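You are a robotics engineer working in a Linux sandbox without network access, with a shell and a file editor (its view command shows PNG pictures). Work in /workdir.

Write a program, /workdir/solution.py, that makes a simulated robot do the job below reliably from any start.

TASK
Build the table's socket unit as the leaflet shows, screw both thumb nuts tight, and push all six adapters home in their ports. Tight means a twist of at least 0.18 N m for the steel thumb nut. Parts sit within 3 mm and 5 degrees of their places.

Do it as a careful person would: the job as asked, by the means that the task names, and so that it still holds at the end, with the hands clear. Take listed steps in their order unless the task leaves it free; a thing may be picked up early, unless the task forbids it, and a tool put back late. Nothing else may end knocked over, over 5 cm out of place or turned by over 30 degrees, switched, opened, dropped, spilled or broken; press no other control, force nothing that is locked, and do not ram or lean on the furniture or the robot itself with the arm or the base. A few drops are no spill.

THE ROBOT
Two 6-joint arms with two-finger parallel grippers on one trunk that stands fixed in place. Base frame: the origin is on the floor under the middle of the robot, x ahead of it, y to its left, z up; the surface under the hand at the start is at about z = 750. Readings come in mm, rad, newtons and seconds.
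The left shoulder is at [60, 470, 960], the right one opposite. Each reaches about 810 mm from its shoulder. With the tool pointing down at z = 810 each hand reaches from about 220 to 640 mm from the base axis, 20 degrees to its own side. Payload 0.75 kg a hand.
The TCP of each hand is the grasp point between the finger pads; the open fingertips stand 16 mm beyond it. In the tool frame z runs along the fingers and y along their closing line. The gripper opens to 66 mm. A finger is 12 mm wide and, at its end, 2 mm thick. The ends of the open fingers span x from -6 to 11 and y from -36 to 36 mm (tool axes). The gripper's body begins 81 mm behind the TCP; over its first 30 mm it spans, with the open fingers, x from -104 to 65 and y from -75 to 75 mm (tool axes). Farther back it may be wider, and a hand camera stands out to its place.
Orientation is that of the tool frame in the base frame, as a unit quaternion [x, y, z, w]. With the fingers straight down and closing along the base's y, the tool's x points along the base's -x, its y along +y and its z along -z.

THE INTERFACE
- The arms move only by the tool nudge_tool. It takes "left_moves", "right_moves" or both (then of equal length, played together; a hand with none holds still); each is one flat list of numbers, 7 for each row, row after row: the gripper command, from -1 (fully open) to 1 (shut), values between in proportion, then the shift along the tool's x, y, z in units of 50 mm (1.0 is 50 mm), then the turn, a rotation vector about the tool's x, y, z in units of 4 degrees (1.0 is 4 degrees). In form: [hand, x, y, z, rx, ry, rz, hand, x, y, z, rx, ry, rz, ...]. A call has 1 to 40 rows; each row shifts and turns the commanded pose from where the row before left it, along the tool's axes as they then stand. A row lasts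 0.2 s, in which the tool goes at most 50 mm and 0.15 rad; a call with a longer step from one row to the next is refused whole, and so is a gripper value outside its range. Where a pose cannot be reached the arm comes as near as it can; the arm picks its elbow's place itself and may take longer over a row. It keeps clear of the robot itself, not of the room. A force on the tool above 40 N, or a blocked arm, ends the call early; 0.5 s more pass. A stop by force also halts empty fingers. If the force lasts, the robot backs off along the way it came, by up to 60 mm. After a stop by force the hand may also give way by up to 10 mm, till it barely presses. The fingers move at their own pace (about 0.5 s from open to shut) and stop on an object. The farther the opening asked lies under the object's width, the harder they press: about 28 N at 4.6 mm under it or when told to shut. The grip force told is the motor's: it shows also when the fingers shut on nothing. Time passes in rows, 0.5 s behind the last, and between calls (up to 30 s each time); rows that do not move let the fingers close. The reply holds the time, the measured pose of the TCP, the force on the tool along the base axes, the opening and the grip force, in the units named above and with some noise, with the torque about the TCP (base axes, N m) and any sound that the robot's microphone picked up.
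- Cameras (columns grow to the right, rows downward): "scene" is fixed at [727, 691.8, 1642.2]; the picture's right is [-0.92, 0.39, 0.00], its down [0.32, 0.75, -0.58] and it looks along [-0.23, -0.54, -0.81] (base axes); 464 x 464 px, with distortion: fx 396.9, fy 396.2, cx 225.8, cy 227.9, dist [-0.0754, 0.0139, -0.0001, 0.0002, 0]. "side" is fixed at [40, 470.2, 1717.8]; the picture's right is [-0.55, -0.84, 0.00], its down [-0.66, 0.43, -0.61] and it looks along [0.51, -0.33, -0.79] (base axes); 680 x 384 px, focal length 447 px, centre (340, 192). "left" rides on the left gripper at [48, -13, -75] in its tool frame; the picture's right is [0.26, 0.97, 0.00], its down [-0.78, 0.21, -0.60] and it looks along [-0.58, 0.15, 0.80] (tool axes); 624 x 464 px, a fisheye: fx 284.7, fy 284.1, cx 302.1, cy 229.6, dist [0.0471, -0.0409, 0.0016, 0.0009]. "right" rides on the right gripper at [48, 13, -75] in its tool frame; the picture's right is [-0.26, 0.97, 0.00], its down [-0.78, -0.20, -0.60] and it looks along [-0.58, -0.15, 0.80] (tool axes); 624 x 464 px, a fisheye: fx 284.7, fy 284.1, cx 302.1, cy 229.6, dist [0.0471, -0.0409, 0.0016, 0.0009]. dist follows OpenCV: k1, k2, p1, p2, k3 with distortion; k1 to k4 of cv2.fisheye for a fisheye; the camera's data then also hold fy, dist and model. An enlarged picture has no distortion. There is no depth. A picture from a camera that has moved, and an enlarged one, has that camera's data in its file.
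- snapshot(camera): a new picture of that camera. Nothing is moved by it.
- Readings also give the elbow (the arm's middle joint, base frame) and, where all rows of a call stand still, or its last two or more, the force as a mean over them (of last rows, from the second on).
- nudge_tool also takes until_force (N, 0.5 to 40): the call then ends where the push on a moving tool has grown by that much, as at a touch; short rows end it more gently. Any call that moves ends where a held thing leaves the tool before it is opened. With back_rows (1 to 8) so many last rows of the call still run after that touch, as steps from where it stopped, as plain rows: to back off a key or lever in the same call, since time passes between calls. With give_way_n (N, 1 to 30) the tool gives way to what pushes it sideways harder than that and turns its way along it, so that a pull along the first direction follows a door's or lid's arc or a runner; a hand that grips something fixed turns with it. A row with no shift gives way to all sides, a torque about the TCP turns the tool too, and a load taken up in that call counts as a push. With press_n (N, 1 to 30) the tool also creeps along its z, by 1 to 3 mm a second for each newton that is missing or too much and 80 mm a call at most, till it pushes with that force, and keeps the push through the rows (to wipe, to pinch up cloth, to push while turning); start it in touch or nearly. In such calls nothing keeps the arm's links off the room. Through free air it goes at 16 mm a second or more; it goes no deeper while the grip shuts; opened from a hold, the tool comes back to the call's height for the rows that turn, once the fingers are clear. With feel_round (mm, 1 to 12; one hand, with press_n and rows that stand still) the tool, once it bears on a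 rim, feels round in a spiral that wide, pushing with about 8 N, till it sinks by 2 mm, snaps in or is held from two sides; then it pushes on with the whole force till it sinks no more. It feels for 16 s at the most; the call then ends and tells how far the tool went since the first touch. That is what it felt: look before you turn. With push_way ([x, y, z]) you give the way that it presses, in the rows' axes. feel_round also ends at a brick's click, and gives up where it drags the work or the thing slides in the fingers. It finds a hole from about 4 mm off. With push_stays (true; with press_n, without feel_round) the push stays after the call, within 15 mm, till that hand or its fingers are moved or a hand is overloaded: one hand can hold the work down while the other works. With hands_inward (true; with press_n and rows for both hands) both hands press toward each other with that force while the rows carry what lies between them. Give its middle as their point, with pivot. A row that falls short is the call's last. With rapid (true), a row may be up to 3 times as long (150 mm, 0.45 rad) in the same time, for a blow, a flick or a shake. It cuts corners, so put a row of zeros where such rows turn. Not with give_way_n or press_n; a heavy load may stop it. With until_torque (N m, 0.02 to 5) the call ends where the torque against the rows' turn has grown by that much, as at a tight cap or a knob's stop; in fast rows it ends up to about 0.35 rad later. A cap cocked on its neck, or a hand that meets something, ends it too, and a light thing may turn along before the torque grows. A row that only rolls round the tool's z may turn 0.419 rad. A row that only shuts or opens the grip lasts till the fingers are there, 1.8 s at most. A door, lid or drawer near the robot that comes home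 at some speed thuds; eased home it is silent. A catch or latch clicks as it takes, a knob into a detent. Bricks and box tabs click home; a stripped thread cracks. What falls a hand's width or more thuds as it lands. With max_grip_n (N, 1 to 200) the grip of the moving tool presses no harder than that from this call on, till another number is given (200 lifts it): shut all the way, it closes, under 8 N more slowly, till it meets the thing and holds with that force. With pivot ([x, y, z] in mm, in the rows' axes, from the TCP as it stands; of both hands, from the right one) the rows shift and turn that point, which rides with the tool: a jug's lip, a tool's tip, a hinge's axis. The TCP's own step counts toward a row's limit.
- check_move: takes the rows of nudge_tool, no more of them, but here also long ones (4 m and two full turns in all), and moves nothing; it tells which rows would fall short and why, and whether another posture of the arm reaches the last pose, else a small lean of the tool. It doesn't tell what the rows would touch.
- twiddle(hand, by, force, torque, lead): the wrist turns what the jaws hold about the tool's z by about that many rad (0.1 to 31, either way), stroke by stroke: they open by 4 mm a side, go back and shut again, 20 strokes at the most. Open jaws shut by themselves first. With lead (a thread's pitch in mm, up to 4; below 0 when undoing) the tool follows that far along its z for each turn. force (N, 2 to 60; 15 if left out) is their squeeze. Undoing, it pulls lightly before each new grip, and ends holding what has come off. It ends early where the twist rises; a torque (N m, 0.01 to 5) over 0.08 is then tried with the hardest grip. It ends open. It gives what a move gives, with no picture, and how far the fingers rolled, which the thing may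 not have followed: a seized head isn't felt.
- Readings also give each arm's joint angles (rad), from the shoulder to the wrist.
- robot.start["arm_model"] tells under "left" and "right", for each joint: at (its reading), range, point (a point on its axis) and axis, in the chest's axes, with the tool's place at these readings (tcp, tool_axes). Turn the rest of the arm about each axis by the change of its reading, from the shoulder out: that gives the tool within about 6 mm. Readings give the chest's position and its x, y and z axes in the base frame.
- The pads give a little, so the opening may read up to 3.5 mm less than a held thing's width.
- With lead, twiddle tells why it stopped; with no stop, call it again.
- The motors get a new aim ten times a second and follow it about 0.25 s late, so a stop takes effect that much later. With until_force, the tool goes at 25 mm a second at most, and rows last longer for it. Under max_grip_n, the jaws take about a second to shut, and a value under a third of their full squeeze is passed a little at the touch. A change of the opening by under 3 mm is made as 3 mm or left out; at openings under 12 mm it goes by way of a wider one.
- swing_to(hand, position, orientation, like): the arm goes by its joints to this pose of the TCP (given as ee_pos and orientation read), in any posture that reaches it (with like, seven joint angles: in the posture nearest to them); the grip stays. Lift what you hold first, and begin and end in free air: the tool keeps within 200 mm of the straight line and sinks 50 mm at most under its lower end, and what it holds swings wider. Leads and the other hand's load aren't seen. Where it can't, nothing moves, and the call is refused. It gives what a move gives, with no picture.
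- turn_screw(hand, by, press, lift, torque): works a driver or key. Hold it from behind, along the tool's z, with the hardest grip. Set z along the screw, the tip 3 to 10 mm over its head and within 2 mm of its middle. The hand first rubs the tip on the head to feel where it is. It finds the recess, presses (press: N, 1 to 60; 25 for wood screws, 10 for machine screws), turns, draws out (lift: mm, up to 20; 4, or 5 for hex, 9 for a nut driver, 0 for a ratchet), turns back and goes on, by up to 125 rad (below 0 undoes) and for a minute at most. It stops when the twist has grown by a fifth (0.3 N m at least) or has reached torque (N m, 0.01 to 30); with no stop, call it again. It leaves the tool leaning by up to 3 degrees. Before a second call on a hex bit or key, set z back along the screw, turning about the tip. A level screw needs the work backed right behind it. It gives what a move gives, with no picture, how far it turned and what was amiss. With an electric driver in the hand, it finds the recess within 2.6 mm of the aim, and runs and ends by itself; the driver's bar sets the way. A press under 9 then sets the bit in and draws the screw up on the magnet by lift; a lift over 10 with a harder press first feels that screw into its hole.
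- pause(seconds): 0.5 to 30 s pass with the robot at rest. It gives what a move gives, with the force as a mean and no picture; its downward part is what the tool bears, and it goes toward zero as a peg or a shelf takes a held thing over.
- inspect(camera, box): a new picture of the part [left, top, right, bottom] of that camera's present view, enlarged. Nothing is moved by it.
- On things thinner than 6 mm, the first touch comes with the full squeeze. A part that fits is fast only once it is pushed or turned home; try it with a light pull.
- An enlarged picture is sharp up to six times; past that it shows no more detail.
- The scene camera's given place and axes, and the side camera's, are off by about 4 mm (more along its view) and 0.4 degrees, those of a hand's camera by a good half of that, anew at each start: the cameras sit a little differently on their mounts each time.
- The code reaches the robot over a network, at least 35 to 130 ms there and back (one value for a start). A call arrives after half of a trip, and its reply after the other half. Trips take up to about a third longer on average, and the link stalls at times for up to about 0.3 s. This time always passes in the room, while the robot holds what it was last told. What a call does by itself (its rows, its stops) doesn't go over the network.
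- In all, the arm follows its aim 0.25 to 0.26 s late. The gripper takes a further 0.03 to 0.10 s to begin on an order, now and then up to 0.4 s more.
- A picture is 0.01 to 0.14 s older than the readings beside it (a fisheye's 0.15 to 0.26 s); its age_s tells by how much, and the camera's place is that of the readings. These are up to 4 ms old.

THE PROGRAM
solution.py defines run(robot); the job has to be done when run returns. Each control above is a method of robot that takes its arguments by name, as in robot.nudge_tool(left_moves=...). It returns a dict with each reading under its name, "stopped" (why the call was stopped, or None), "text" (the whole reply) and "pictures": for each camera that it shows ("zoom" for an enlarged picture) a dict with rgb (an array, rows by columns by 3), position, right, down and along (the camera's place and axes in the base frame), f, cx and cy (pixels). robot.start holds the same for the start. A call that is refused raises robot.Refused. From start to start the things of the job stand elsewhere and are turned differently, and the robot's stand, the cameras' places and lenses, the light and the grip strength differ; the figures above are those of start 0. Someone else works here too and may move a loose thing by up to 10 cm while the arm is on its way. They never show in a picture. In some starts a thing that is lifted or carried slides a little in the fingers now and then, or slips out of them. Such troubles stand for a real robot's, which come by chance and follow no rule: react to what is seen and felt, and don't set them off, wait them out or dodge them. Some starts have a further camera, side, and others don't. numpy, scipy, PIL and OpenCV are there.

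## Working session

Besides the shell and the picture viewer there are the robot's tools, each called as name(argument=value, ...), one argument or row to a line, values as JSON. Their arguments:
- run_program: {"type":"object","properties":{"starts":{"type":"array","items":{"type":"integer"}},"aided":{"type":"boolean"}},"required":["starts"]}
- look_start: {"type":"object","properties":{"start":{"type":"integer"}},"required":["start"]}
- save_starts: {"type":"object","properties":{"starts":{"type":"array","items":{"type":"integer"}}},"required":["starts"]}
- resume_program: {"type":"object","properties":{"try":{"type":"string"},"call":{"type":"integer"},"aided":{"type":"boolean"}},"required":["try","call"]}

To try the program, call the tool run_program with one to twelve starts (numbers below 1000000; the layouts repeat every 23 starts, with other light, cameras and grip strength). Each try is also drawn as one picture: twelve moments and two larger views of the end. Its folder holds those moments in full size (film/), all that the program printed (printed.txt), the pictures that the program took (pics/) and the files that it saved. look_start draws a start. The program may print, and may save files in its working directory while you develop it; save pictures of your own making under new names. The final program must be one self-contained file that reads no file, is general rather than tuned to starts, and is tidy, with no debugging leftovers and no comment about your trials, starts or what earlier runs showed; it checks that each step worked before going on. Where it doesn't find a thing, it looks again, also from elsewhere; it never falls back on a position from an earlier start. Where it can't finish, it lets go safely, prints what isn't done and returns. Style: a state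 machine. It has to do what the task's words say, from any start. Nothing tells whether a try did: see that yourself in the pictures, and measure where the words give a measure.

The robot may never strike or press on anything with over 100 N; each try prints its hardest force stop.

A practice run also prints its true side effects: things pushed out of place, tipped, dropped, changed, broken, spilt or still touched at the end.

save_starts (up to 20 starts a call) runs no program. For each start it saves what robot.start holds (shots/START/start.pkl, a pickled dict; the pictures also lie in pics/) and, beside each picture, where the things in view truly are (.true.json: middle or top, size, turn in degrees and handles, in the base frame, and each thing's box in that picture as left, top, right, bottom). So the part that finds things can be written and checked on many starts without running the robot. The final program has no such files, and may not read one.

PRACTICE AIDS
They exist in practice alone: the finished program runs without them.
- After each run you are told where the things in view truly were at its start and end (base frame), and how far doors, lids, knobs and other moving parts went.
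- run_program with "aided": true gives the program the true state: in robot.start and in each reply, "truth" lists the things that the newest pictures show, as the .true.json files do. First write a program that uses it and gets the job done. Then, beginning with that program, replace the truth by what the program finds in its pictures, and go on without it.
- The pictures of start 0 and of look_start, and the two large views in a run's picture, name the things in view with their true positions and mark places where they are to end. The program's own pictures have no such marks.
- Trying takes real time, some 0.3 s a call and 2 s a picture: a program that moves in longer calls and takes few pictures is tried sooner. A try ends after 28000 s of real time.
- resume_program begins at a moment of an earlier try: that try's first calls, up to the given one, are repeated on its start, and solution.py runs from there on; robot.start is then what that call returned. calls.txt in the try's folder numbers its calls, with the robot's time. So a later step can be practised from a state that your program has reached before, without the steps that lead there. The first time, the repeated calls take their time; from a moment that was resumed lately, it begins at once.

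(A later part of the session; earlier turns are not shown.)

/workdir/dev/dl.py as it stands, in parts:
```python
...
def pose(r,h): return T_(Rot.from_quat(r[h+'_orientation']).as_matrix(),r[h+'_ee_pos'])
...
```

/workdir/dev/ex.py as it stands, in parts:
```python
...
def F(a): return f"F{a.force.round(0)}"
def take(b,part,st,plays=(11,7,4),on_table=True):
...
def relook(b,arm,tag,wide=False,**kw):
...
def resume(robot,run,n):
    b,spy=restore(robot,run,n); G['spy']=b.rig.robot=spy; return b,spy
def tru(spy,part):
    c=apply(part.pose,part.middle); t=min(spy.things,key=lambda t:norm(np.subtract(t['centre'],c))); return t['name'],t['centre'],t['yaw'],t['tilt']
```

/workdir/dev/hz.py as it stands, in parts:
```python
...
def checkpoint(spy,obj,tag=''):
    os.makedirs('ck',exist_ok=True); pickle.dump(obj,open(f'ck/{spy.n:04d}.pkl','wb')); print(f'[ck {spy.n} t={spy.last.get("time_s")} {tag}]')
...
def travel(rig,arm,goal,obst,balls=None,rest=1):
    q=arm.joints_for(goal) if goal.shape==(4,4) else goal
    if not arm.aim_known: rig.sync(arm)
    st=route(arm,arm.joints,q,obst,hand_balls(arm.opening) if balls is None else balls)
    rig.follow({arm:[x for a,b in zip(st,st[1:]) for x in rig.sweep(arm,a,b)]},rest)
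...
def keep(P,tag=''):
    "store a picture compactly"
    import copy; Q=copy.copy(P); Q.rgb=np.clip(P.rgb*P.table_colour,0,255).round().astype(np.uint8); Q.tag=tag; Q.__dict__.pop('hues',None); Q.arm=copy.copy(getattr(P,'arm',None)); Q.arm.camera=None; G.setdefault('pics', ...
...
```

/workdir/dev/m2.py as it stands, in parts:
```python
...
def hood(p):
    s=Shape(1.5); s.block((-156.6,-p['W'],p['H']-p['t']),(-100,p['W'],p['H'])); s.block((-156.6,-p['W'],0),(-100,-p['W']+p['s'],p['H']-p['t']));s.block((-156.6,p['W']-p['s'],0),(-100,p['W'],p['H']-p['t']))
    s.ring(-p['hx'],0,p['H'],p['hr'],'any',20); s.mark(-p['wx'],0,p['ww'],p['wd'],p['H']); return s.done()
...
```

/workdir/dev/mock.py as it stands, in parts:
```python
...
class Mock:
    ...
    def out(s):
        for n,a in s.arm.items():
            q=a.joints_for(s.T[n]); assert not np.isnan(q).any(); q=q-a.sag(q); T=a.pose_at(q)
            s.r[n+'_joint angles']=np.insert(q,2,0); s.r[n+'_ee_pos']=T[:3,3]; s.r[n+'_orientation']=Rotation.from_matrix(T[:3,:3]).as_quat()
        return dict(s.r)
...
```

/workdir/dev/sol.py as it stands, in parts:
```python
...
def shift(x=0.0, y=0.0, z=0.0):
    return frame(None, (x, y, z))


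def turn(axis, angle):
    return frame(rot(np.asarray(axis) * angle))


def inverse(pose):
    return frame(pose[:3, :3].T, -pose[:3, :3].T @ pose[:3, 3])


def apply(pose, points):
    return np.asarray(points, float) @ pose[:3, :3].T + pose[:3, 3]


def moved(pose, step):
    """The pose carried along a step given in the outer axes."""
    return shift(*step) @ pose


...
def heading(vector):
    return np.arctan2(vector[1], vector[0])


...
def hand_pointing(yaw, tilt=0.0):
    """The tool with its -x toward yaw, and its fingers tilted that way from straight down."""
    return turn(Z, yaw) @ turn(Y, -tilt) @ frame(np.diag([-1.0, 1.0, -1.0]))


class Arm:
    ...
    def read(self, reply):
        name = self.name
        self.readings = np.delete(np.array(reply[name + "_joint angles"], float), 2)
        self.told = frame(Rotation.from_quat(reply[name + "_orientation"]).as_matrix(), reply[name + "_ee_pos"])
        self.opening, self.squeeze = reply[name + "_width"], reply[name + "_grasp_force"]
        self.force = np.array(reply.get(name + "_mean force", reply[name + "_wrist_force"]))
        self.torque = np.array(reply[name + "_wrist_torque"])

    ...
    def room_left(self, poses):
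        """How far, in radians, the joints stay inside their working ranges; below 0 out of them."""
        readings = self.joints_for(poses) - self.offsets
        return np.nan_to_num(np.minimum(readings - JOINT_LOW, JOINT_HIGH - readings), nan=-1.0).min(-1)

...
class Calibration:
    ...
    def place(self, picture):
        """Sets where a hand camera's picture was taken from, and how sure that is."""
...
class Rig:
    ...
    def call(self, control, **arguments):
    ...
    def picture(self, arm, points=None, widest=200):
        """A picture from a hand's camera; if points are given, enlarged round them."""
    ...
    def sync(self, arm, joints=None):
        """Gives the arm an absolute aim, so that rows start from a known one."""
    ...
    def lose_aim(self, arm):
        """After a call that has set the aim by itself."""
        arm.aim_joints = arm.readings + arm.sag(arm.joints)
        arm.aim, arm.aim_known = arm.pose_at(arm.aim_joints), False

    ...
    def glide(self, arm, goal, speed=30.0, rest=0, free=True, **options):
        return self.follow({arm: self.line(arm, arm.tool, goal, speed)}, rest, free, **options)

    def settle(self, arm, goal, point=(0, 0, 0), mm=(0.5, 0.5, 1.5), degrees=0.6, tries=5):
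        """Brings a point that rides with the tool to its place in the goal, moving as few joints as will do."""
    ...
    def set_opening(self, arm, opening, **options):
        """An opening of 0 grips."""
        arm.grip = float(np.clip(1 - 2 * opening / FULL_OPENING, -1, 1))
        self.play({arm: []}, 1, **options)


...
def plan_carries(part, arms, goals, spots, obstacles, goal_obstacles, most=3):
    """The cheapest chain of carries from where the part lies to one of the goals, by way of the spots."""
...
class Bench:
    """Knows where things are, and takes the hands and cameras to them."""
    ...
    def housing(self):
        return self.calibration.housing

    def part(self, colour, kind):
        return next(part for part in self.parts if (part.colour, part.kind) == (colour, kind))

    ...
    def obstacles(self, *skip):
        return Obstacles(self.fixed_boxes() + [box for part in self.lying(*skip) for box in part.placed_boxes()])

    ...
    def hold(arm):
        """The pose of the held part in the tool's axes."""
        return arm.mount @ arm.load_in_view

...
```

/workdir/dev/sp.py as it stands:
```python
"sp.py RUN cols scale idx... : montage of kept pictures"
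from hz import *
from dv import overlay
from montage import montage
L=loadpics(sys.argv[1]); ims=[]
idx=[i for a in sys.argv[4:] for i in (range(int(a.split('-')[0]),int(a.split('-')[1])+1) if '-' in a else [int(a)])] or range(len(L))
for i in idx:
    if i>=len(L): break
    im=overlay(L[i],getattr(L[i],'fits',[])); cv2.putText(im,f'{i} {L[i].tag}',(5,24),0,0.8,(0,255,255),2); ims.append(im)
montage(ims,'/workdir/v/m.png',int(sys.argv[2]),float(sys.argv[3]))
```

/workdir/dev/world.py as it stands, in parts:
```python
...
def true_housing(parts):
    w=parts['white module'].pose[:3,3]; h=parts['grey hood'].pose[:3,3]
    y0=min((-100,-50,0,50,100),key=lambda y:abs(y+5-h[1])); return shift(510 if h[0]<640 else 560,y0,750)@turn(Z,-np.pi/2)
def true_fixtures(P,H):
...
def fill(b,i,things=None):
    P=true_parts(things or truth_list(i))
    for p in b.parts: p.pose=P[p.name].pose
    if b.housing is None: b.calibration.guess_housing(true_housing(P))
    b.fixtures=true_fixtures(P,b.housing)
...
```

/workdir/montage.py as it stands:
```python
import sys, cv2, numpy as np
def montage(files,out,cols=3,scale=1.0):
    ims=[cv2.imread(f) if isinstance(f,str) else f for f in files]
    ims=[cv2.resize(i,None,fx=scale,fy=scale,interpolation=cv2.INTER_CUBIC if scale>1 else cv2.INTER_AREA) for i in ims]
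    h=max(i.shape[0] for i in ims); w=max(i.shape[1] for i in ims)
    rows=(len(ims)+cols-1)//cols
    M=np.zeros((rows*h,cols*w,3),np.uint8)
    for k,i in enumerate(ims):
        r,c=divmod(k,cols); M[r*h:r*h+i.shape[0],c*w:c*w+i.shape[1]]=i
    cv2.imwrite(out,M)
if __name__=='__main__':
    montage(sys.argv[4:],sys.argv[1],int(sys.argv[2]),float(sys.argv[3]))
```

View /workdir/v/m.png

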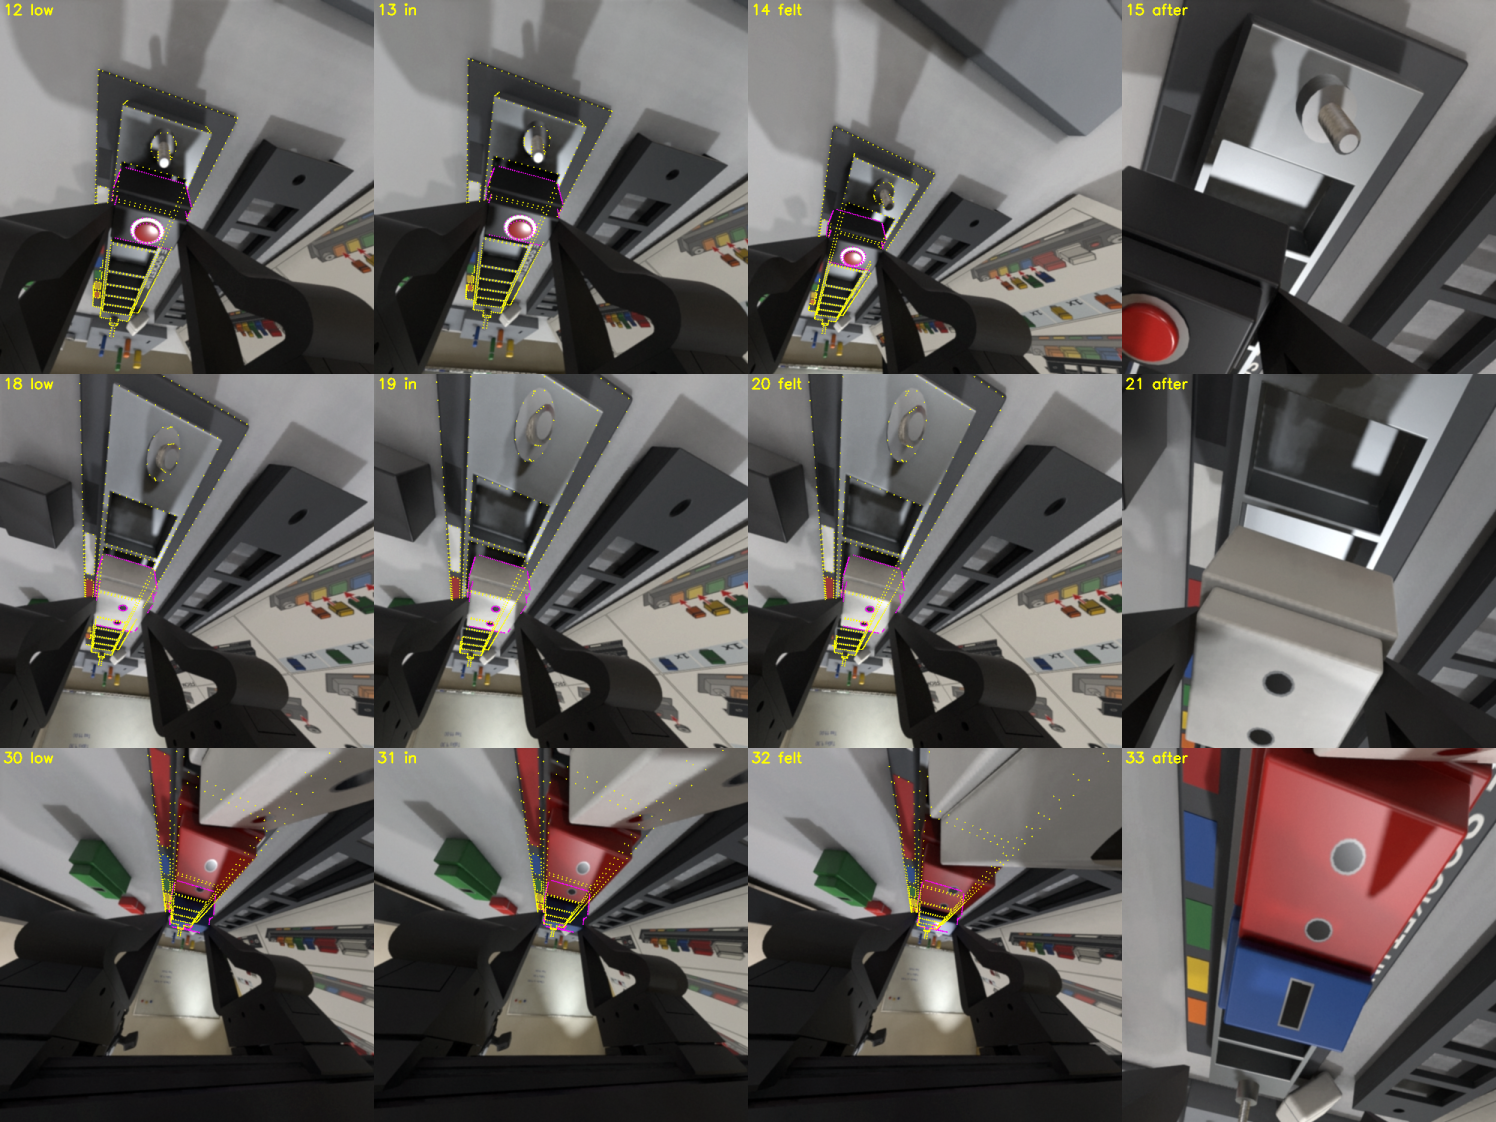

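```bash
cd /workdir; python3 -c "
import pickle,numpy as np
L=pickle.load(open('runs/013_start5/log.pkl','rb'))
for n,name,kw,r in L:
    if 46<=n<=58:
        k={a:(b if not a.endswith('moves') else (len(b)//7,np.round(b[:7],2).tolist())) for a,b in kw.items()}
        print(n,name,k,r.get('time_s'),r.get('left_width'),r.get('left_grasp_force'),r.get('left_ee_pos'),r['stopped'])
print([r['text'] for n,name,kw,r in L if 'feel_round' in kw][0])
"; cat runs/013_start5/printed.txt | head; ls runs/013_start5
```

```text
46 nudge_tool {'left_moves': (1, [1.0, -0.01, 0.06, -0.42, -0.32, -0.24, -0.05])} 88.7 37.7 33.0 [517.7, 114.1, 829.2] None
47 nudge_tool {'left_moves': (1, [1.0, 0.09, -0.12, 0.44, 0.44, 0.34, 0.0])} 89.5 37.7 33.7 [516.9, 114.7, 827.9] None
48 nudge_tool {'left_moves': (4, [1.0, -0.12, 0.04, -0.39, -0.38, -0.34, 0.15])} 91.0 37.7 33.2 [516.3, 112.5, 824.8] None
49 nudge_tool {'left_moves': (5, [1.0, -0.02, -0.01, -0.02, -0.0, -0.05, -0.0])} 92.6 37.7 32.4 [516.3, 112.3, 824.8] None
50 nudge_tool {'left_moves': (7, [1.0, -0.16, 0.04, -0.54, -0.4, -0.44, -0.07])} 94.6 37.7 32.9 [518.2, 110.9, 824.7] None
51 inspect {'camera': 'left', 'box': [134, 0, 520, 385]} None None None None None
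52 nudge_tool {'left_moves': (2, [1, 0, 0, 0, 0, 0, 0]), 'press_n': 8, 'feel_round': 4, 'push_way': [0.19262257891338863, -0.012191376981492814, 0.9811971832511801]} 109.0 37.7 32.8 [506.2, 109.3, 824.8] None
53 inspect {'camera': 'left', 'box': [142, 0, 531, 388]} None None None None None
54 nudge_tool {'left_moves': (1, [-0.36, 0.0, 0.0, 0.0, 0.0, 0.0, 0.0])} 110.1 45.5 2.4 [499.3, 107.0, 820.7] None
55 nudge_tool {'left_moves': (5, [-0.36, -0.08, -0.16, -0.28, 0.08, 0.01, 0.12])} 111.7 45.5 1.9 [487.0, 111.4, 850.3] None
56 inspect {'camera': 'left', 'box': [274, 49, 467, 242]} None None None None None
57 swing_to {'hand': 'left', 'position': [492.49671434213496, 107.90669210595658, 876.3907056991299], 'orientation': [0.6658386129993275, 0.7412268868875955, -0.06358225050629579, 0.05655918152351509], 'like': [0.649, 0.7581747619984899, 0.0, 1.0254699004140295, 0.143, 1.258, -0.852]} 112.8 45.5 1.7 [487.3, 111.3, 852.4] None
58 nudge_tool {'left_moves': (9, [-0.85, 0.37, 0.07, -0.04, 0.24, -0.16, 0.13])} 115.2 61.6 0.0 [411.5, 365.0, 853.9] None
time_s: 109.0
left_ee_pos: [506.2, 109.3, 824.8]
left_orientation: [0.658, 0.748, -0.061, 0.067]
left_wrist_force: [11.5, -7.0, 13.2]
left_mean force: [4.15, -1.67, 11.19]
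left_wrist_torque: [0.15, -0.09, -0.05]
left_width: 37.7
left_grasp_force: 32.8
left_joint angles: [0.634, 0.845, 0.0, 1.044, 0.147, 1.136, -0.864]
left_elbow: [273.0, 313.9, 1114.8]
right_ee_pos: [349.7, -404.4, 1106.6]
right_orientation: [0.035, 0.994, 0.049, 0.088]
right_wrist_force: [2.1, 1.1, 0.3]
right_mean force: [2.52, 0.53, 0.51]
right_wrist_torque: [0.06, -0.01, -0.02]
right_width: 66.0
right_grasp_force: 0.1
right_joint angles: [0.185, -0.323, 0.0, 1.765, 0.056, 1.508, 0.257]
right_elbow: [22.0, -477.0, 1262.8]
left joints allow a turn about the tool's z of: [2.094, -3.84]
the left tool went since the first touch: [-11.7, -1.8, 0.4]
chest position: [-0.2, 0.0, 959.9]
chest axes: [[1.0, 0.0, 0.0002], [0.0, 1.0, 0.0], [-0.0002, 0.0, 1.0]]
CRASH
calls.txt
ck
film
film.png
log.pkl
log.txt
pics
pics.pkl
printed.txt
solution.py
```

```bash
cd /workdir
sed -i 's/shift(510 if h\[0\]<640 else 560,y0,750)/shift(515 if h[0]<640 else 565,y0,750)/' dev/world.py
cat > dev/h1.py <<'E'
from world import *
from mock import Mock
for i in range(23):
    b=Bench(Mock(i)); fill(b,i); hood=b.parts[7]; out=[]
    seat=b.housing@shift(z=21.8)
    for mis in (0,10,20):
        best=None
        for x in sorted(range(-150,151,10),key=abs):
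            G=np.array([shift(x,0,10)@hand_pointing(rad(yaw),rad(t))@turn(X,rad(l))@shift(z=-PAD) for yaw in(0,180) for t in range(-60,61,5) for l in {-mis,0,mis}])
            for a in b.arms:
                r=np.minimum.reduce([a.room_left(moved(hood.pose,(0,0,h))@G) for h in(0,60)]+[a.room_left(moved(seat,(0,0,h))@G) for h in (0,40)])
                if r.max()>0.02:
                    k=np.nonzero(r>0.02)[0]; s=np.degrees(np.arccos(-G[k,2,2])); best=(a.name[0],x,int(s.min())); break
            if best: break
        out.append(best)
    print(i,b.housing[:2,3],hood.pose[:2,3].round(),round(np.degrees(heading(hood.pose[:3,0]))),out)
E
cd dev; python3 h1.py; python3 - <<'E'
import json,glob
for f in glob.glob('/workdir/shots/0/pics/*scene.true.json'):
    for t in json.load(open(f))['things']:
        if 'hood' in t['name'] or 'nut' in t['name']: print(t)
E
```

```text
0 [515.  50.] [610.  58.] -88 [('l', -80, 40), ('l', -10, 41), ('l', 0, 31)]
1 [ 515. -100.] [616. -76.] -89 [('r', 120, 29), ('r', 20, 36), ('r', 0, 27)]
2 [515. 100.] [613. 101.] -88 [('l', -50, 35), ('l', 0, 26), ('l', 0, 22)]
3 [515.   0.] [612. -12.] -88 [('l', -150, 40), ('l', -80, 41), ('r', 20, 48)]
4 [ 565. -100.] [669. -75.] -89 [None, None, ('r', 80, 35)]
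5 [515.   0.] [618.   0.] -89 [None, ('l', -90, 36), ('l', -40, 43)]
6 [515.   0.] [615.   0.] -90 [None, ('l', -90, 36), ('l', -30, 48)]
7 [515.   0.] [610.  -1.] -91 [('r', 150, 35), ('r', 70, 41), ('r', 20, 48)]
8 [515.   0.] [616.  11.] -88 [('l', -140, 35), ('l', -60, 45), ('l', -20, 43)]
9 [ 515. -100.] [ 615. -100.] -90 [('r', 80, 29), ('r', 0, 31), ('r', 0, 22)]
10 [515.   0.] [623.  10.] -90 [None, ('l', -90, 45), ('l', -40, 43)]
11 [515.   0.] [623.   6.] -90 [None, ('l', -100, 36), ('l', -40, 43)]
12 [515. 100.] [617. 101.] -86 [('l', -40, 45), ('l', 0, 31), ('l', 0, 24)]
13 [515.   0.] [608.   5.] -89 [('l', -140, 35), ('l', -60, 41), ('l', -20, 43)]
14 [565. 100.] [665. 100.] -90 [None, ('l', -130, 36), ('l', -30, 43)]
15 [515. -50.] [607. -64.] -90 [('r', 90, 35), ('r', 10, 36), ('r', 0, 27)]
16 [515.   0.] [615.   0.] -90 [None, ('l', -90, 36), ('l', -30, 48)]
17 [515.   0.] [621.  13.] -90 [None, ('l', -90, 36), ('l', -30, 43)]
18 [515.   0.] [621.  30.] -89 [('l', -150, 35), ('l', -60, 41), ('l', -10, 43)]
19 [515.   0.] [615.   0.] -90 [None, ('l', -90, 36), ('l', -30, 48)]
20 [515. -50.] [625. -51.] -88 [None, ('r', 70, 41), ('r', 10, 39)]
21 [515.   0.] [613.   5.] -89 [('l', -150, 35), ('l', -70, 41), ('l', -20, 48)]
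22 [515.   0.] [615.   0.] -90 [None, ('l', -90, 36), ('l', -30, 48)]
{'name': 'socket hood', 'centre': [610.0, 58.0, 760.0], 'size': [313.0, 59.0, 21.0], 'yaw': -88.0, 'tilt': 0, 'foot_top_z': [750.0, 771.0], 'box': [147, 184, 207, 281]}
{'name': 'steel thumb nut', 'centre': [456.0, -369.0, 758.0], 'size': [26.0, 26.0, 16.0], 'yaw': 175.0, 'tilt': 0, 'foot_top_z': [750.0, 766.0], 'box': [173, 117, 181, 125]}
{'name': 'steel thumb nut', 'centre': [420.0, -290.0, 766.0], 'size': [26.0, 26.0, 16.0], 'yaw': -90.0, 'tilt': 0, 'foot_top_z': [758.0, 774.0], 'box': [191, 126, 199, 134]}
```

```bash
cd /workdir; cat > dev/h2.py <<'E'
from world import *
from mock import Mock
for i in range(23):
    b=Bench(Mock(i)); fill(b,i); hood=b.parts[7]; out=[]
    for mis in (0,10,20,30):
        best=None
        for x in (-10,18,-22,-34,49,-59,-71,80,-83,111,-111):
            G=np.array([shift(x,-25,17)@turn(X,rad(mis))@hand_pointing(rad(yaw),rad(t))@shift(z=-PAD) for yaw in(0,180) for t in range(-60,61,5)])
            for a in b.arms:
                r=np.minimum.reduce([a.room_left(moved(hood.pose,(0,0,h))@G) for h in(0,60)])
                if r.max()>0.02:
                    k=np.nonzero(r>0.02)[0]; s=np.degrees(np.arccos(-G[k,2,2])); best=(a.name[0],x,int(s.min())); break
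            if best: break
        out.append(best)
    print(i,b.housing[:2,3],hood.pose[:2,3].round(),round(np.degrees(heading(hood.pose[:3,0]))),out)
E
cd dev; python3 h2.py; cd ..; python3 montage.py v/m.png 4 0.85 shots/{0,1,3,4,5,12,14,20}/pics/*scene.png
```

```text
0 [515.  50.] [610.  58.] -88 [('l', -22, 40), ('l', -10, 22), ('l', -10, 22), ('l', -10, 29)]
1 [ 515. -100.] [616. -76.] -89 [('r', 49, 29), ('r', -10, 31), ('r', -10, 22), ('r', -10, 29)]
2 [515. 100.] [613. 101.] -88 [('l', -10, 29), ('l', -10, 14), ('l', -10, 19), ('l', -10, 29)]
3 [515.   0.] [612. -12.] -88 [('r', 111, 29), ('r', 49, 31), ('r', 18, 31), ('l', -10, 38)]
4 [ 565. -100.] [669. -75.] -89 [None, ('r', 111, 26), ('r', 49, 27), ('r', -10, 41)]
5 [515.   0.] [618.   0.] -89 [('l', -111, 29), ('l', -59, 31), ('l', -10, 43), ('l', -10, 35)]
6 [515.   0.] [615.   0.] -90 [('r', 111, 35), ('r', 49, 36), ('l', -10, 39), ('l', -10, 35)]
7 [515.   0.] [610.  -1.] -91 [('r', 80, 40), ('r', 49, 31), ('l', -10, 39), ('l', -10, 35)]
8 [515.   0.] [616.  11.] -88 [('l', -71, 45), ('l', -34, 36), ('l', -10, 35), ('l', -10, 33)]
9 [ 515. -100.] [ 615. -100.] -90 [('r', 18, 29), ('r', -10, 22), ('r', -10, 20), ('r', -10, 29)]
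10 [515.   0.] [623.  10.] -90 [('l', -111, 35), ('l', -59, 31), ('l', -10, 43), ('l', -10, 35)]
11 [515.   0.] [623.   6.] -90 [('l', -111, 40), ('l', -59, 36), ('l', -22, 35), ('l', -10, 35)]
12 [515. 100.] [617. 101.] -86 [('l', -10, 29), ('l', -10, 14), ('l', -10, 19), ('l', -10, 29)]
13 [515.   0.] [608.   5.] -89 [('l', -71, 40), ('l', -34, 36), ('l', -10, 31), ('l', -10, 33)]
14 [565. 100.] [665. 100.] -90 [None, ('l', -59, 31), ('l', -10, 27), ('l', -10, 30)]
15 [515. -50.] [607. -64.] -90 [('r', 18, 40), ('r', -10, 26), ('r', -10, 22), ('r', -10, 30)]
16 [515.   0.] [615.   0.] -90 [('r', 111, 35), ('r', 49, 36), ('l', -10, 39), ('l', -10, 35)]
17 [515.   0.] [621.  13.] -90 [('l', -111, 35), ('l', -59, 31), ('l', -10, 39), ('l', -10, 35)]
18 [515.   0.] [621.  30.] -89 [('l', -83, 35), ('l', -22, 41), ('l', -10, 31), ('l', -10, 31)]
19 [515.   0.] [615.   0.] -90 [('r', 111, 35), ('r', 49, 36), ('l', -10, 39), ('l', -10, 35)]
20 [515. -50.] [625. -51.] -88 [('r', 111, 25), ('r', 49, 22), ('r', -10, 31), ('r', -10, 31)]
21 [515.   0.] [613.   5.] -89 [('l', -83, 40), ('l', -34, 41), ('l', -10, 35), ('l', -10, 35)]
22 [515.   0.] [615.   0.] -90 [('r', 111, 35), ('r', 49, 36), ('l', -10, 39), ('l', -10, 35)]
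```

View /workdir/v/m.png

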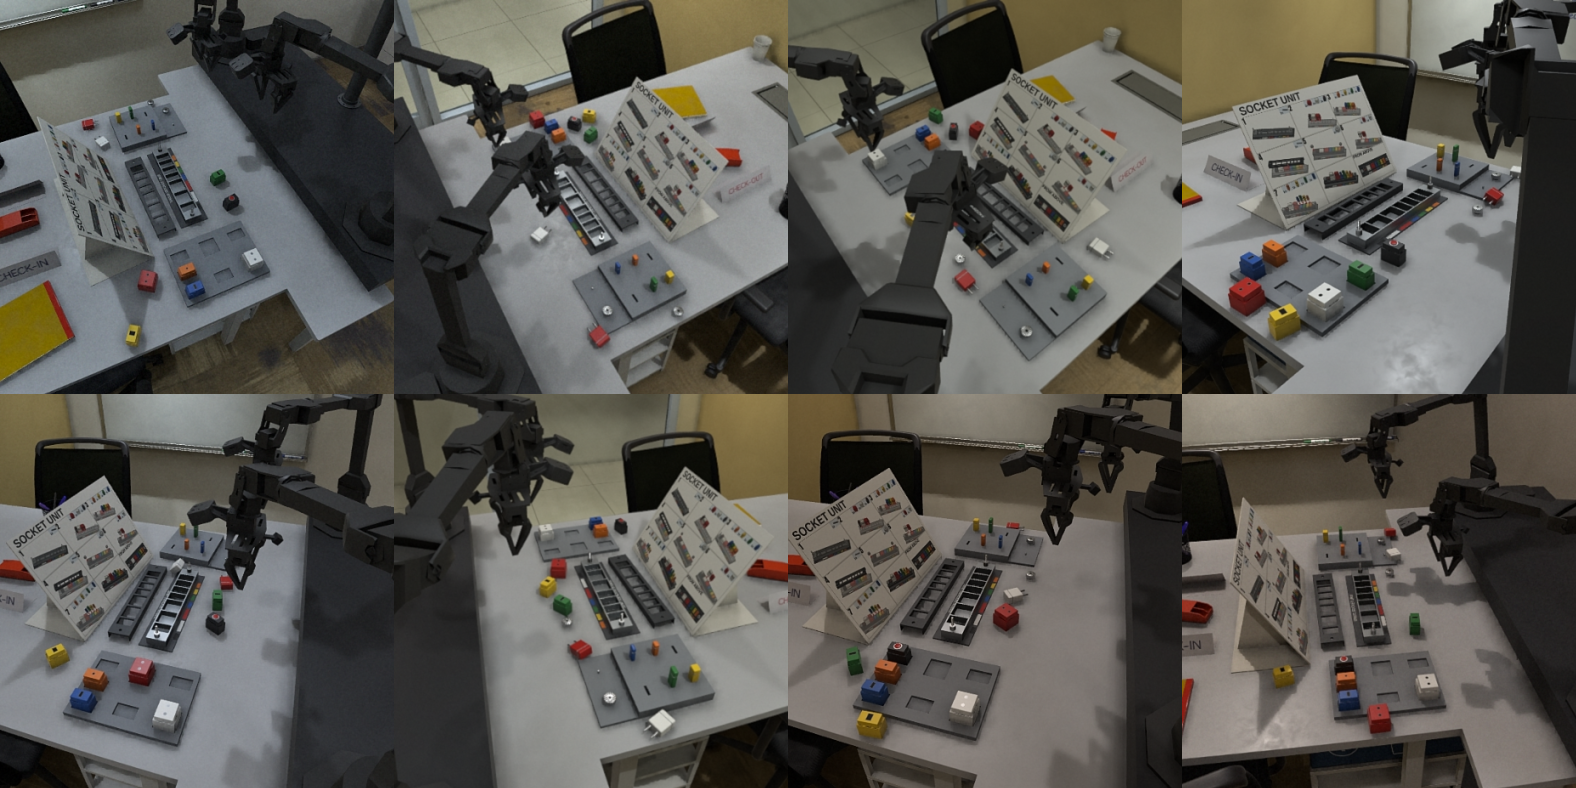

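```bash
cd /workdir
tail -5 runs/013_start17/calls.txt | cut -c1-150
cat > solution.py <<'E'
import sys; sys.path.insert(0,'/workdir/dev')
from ex import *
def txt(r): return ' | '.join(l for l in r['text'].split('\n') if not any(l.startswith(k) for k in('left_','right_','chest','time_s','left joints','right joints')))
@logged
def run(robot):
    b,spy=resume(robot,'013_start17',139); spy.n=146; rig=b.rig
    for a in b.arms: a.read(robot.start); rig.lose_aim(a); a.load=None
    for p in b.parts[:4]: p.pose=b.housing@shift(BAYS[p.colour],0,8)
    p=b.part('blue','plug'); seat=shift(BAYS['blue'],0,50); ob=b.obstacles(p)
    plan=plan_carries(p,b.arms,[b.housing@seat,b.housing@seat@HALF_TURN],[],ob,ob,1)
    st=plan[0]; arm=st.arm; T=st.goal@st.grasp.pose; seat=inverse(b.housing)@st.goal
    print('==',p.name,arm.name,'w',st.grasp.width,'tilt %.0f'%np.degrees(np.arccos(-T[2,2])),'H' if T[2,0]>0 else 'L',fp(seat))
    take(b,p,st); H=b.housing
    tool=lambda h,dx=0:H@shift(y=dx)@seat@shift(z=h)@inverse(b.hold(arm))
    rel=lambda:inverse(H@seat)@arm.tool@b.hold(arm)
    b.travel(arm,tool(45)); rig.glide(arm,tool(25),rest=1)
    H2=relook(b,arm,'high',True); H=b.housing if H2 is None else H2; foot=apply(b.hold(arm),(0,0,-9))
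    for dx in (4,2,0):
        rig.glide(arm,tool(13,dx),speed=10); ok=rig.settle(arm,tool(12,dx),foot,tries=3); print('dx',dx,'settled',ok,fp(rel()),F(arm))
        if dx==4: checkpoint(spy,b)
        for n in (4,8,14,22):
            r=rig.call('nudge_tool',**{arm.name+'_moves':[1,0,0,0,0,0,0]*8},press_n=n,push_way=(arm.tool[:3,:3].T@-Z).tolist()); rig.lose_aim(arm); print('   press',n,fp(rel()),F(arm),txt(r))
        relook(b,arm,'pressed',True); print('   seen',fp(rel()),tru(spy,b.part('blue','module')),[(t['centre'],t['yaw'],t['tilt']) for t in spy.things if t['name']=='memory stick'])
        if rel()[2,3]<3: break
        rig.sync(arm); rig.glide(arm,moved(arm.tool,(0,0,8)),free=False)
    rig.sync(arm); rig.set_opening(arm,st.grasp.width+14); arm.load=None; p.pose=b.housing@seat
    rig.glide(arm,moved(arm.tool@shift(z=-35),(0,0,15)),free=False,rest=1)
    P=rig.picture(arm,apply(p.pose,p.corners*1.5)); keep(P,'after'); print('   truth',tru(spy,p))
    # nut
    p=b.part('first','nut'); seat=shift(STUD_X,0,STUD_TOP); ob=b.obstacles(p); p.grasps=[g for g in p.grasps if g.cost==0]
    plan=plan_carries(p,b.arms,[b.housing@seat@turn(Z,rad(a)) for a in range(0,360,30)],[],ob,ob,1)
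    st=plan[0]; arm=st.arm; seat=inverse(b.housing)@st.goal
    take(b,p,st); H=b.housing
    b.travel(arm,tool(45)); rig.glide(arm,tool(20),rest=1)
    H2=relook(b,arm,'high',True,degrees=(1,1,.01)); H=b.housing if H2 is None else H2; foot=apply(b.hold(arm),(0,0,0))
    rig.glide(arm,tool(4),speed=10); ok=rig.settle(arm,tool(3),foot,tries=4); print('settled',ok,fp(rel()),F(arm)); checkpoint(spy,b)
    nut=lambda:[(t['centre'],t['yaw'],t['tilt']) for t in spy.things if 'nut' in t['name'] and t['centre'][2]>780]
    r=rig.call('nudge_tool',**{arm.name+'_moves':[1,0,0,0,0,0,0]*2},press_n=6,feel_round=3); rig.lose_aim(arm); print('   feel',fp(rel()),F(arm),txt(r))
    relook(b,arm,'felt',True,degrees=(1,1,.01)); print('   seen',fp(rel()),nut()); checkpoint(spy,b)
    for k in range(2):
        r=rig.call('twiddle',hand=arm.name,by=6.3,lead=1.0,torque=0.25); rig.lose_aim(arm); print('   twiddle',r['time_s'],fp(rel()),F(arm),arm.opening,txt(r))
        P=rig.picture(arm,apply(H@seat,p.corners*1.5)); keep(P,'twiddled'); print(nut())
    checkpoint(spy,b)
E
```

```text
142 222.8 s nudge_tool
143 223.0 s inspect
144 224.3 s nudge_tool
145 225.9 s nudge_tool
146 226.1 s inspect
```

resume_program(
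  try="013_start17",
  call=145,
  aided=true,
)

```text
start 17: the program ran to its end; ended at 236 s after 5 calls; force stops 0; side effects: none; picture: runs/014_start17/film.png
truly, at the start (base frame, mm): switch module middle [568.0, 416.0, 772.0], turned -99.0 degrees; mains module middle [420.0, 345.0, 776.0], turned -90.0 degrees; mains module middle [401.0, 32.0, 771.0], turned -56.0 degrees; data module middle [600.0, 360.0, 776.0], turned -90.0 degrees; video module middle [378.0, 143.0, 771.0], turned 130.0 degrees; network module middle [691.0, 361.0, 771.0], turned 45.0 degrees; audio module middle [600.0, 305.0, 776.0], turned -90.0 degrees; socket hood middle [621.0, 13.0, 760.0], turned -90.0 degrees; charger middle [711.0, -355.0, 761.0], turned -134.0 degrees; charger middle [372.0, -157.0, 761.0], turned -178.0 degrees; memory stick middle [500.0, -255.0, 790.0], turned -90.0 degrees; video receiver middle [555.0, -345.0, 795.0], turned -90.0 degrees; network adapter middle [605.0, -345.0, 788.0], turned -90.0 degrees; audio receiver middle [555.0, -255.0, 786.0], turned -90.0 degrees; steel thumb nut middle [413.0, -66.0, 758.0], turned 113.0 degrees; steel thumb nut middle [420.0, -340.0, 766.0], turned -90.0 degrees
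truly, at the end (base frame, mm): switch module middle [515.0, 110.0, 780.0], turned -90.0 degrees; mains module middle [514.0, 71.0, 779.0], turned -90.0 degrees; mains module middle [515.0, 22.0, 779.0], turned -90.0 degrees; data module middle [515.0, -18.0, 779.0], turned -90.0 degrees; video module middle [378.0, 143.0, 771.0], turned 130.0 degrees; network module middle [691.0, 361.0, 771.0], turned 45.0 degrees; audio module middle [600.0, 305.0, 776.0], turned -90.0 degrees; socket hood middle [621.0, 13.0, 760.0], turned -90.0 degrees; charger middle [711.0, -355.0, 761.0], turned -134.0 degrees; charger middle [372.0, -157.0, 761.0], turned -178.0 degrees; memory stick middle [500.0, -255.0, 790.0], turned -90.0 degrees; video receiver middle [555.0, -345.0, 795.0], turned -90.0 degrees; network adapter middle [605.0, -345.0, 788.0], turned -90.0 degrees; audio receiver middle [555.0, -255.0, 786.0], turned -90.0 degrees; steel thumb nut middle [413.0, -66.0, 758.0], turned 113.0 degrees; steel thumb nut middle [420.0, -340.0, 766.0], turned -90.0 degrees
CRASH
```

```bash
cd /workdir; cut -c1-220 runs/014_start17/log.txt; cat runs/014_start17/calls.txt | tail -8; python3 dev/sp.py 014_start17 2 0.8
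```

```text
== blue plug right w 9 tilt 30 H [18.  0. 50.] r[0. 0. 0.]
 hover blue plug play 11 gap 11.0 sup 0.19 n 70 moved [ 1.63 -3.37 -1.13] [-0.12  0.99  0.08]
Traceback (most recent call last):
  File "/workdir/dev/hz.py", line 44, in run
    try: fn(robot)
         ~~^^^^^^^
  File "solution.py", line 13, in run
    take(b,p,st); H=b.housing
    ~~~~^^^^^^^^
  File "/workdir/dev/ex.py", line 12, in take
    if f.support<0.5: raise Trouble('not seen')
                      ^^^^^^^^^^^^^^^^^^^^^^^^^
sol.Trouble: not seen
real 10 s
143 223.0 s inspect
144 224.3 s nudge_tool
145 225.9 s nudge_tool
146 227.1 s swing_to
147 231.0 s nudge_tool
148 231.8 s swing_to
149 235.7 s nudge_tool
150 235.8 s inspect
```

View /workdir/v/m.png

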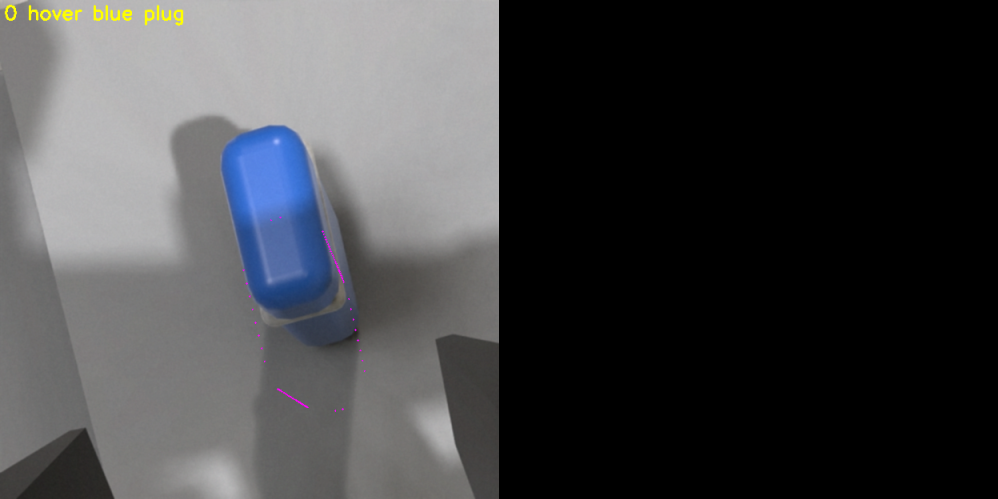

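```bash
cd /workdir; python3 dev/sp.py 013_start17 3 0.85 0 5 1 6 10 16
```

```text
(no output)
```

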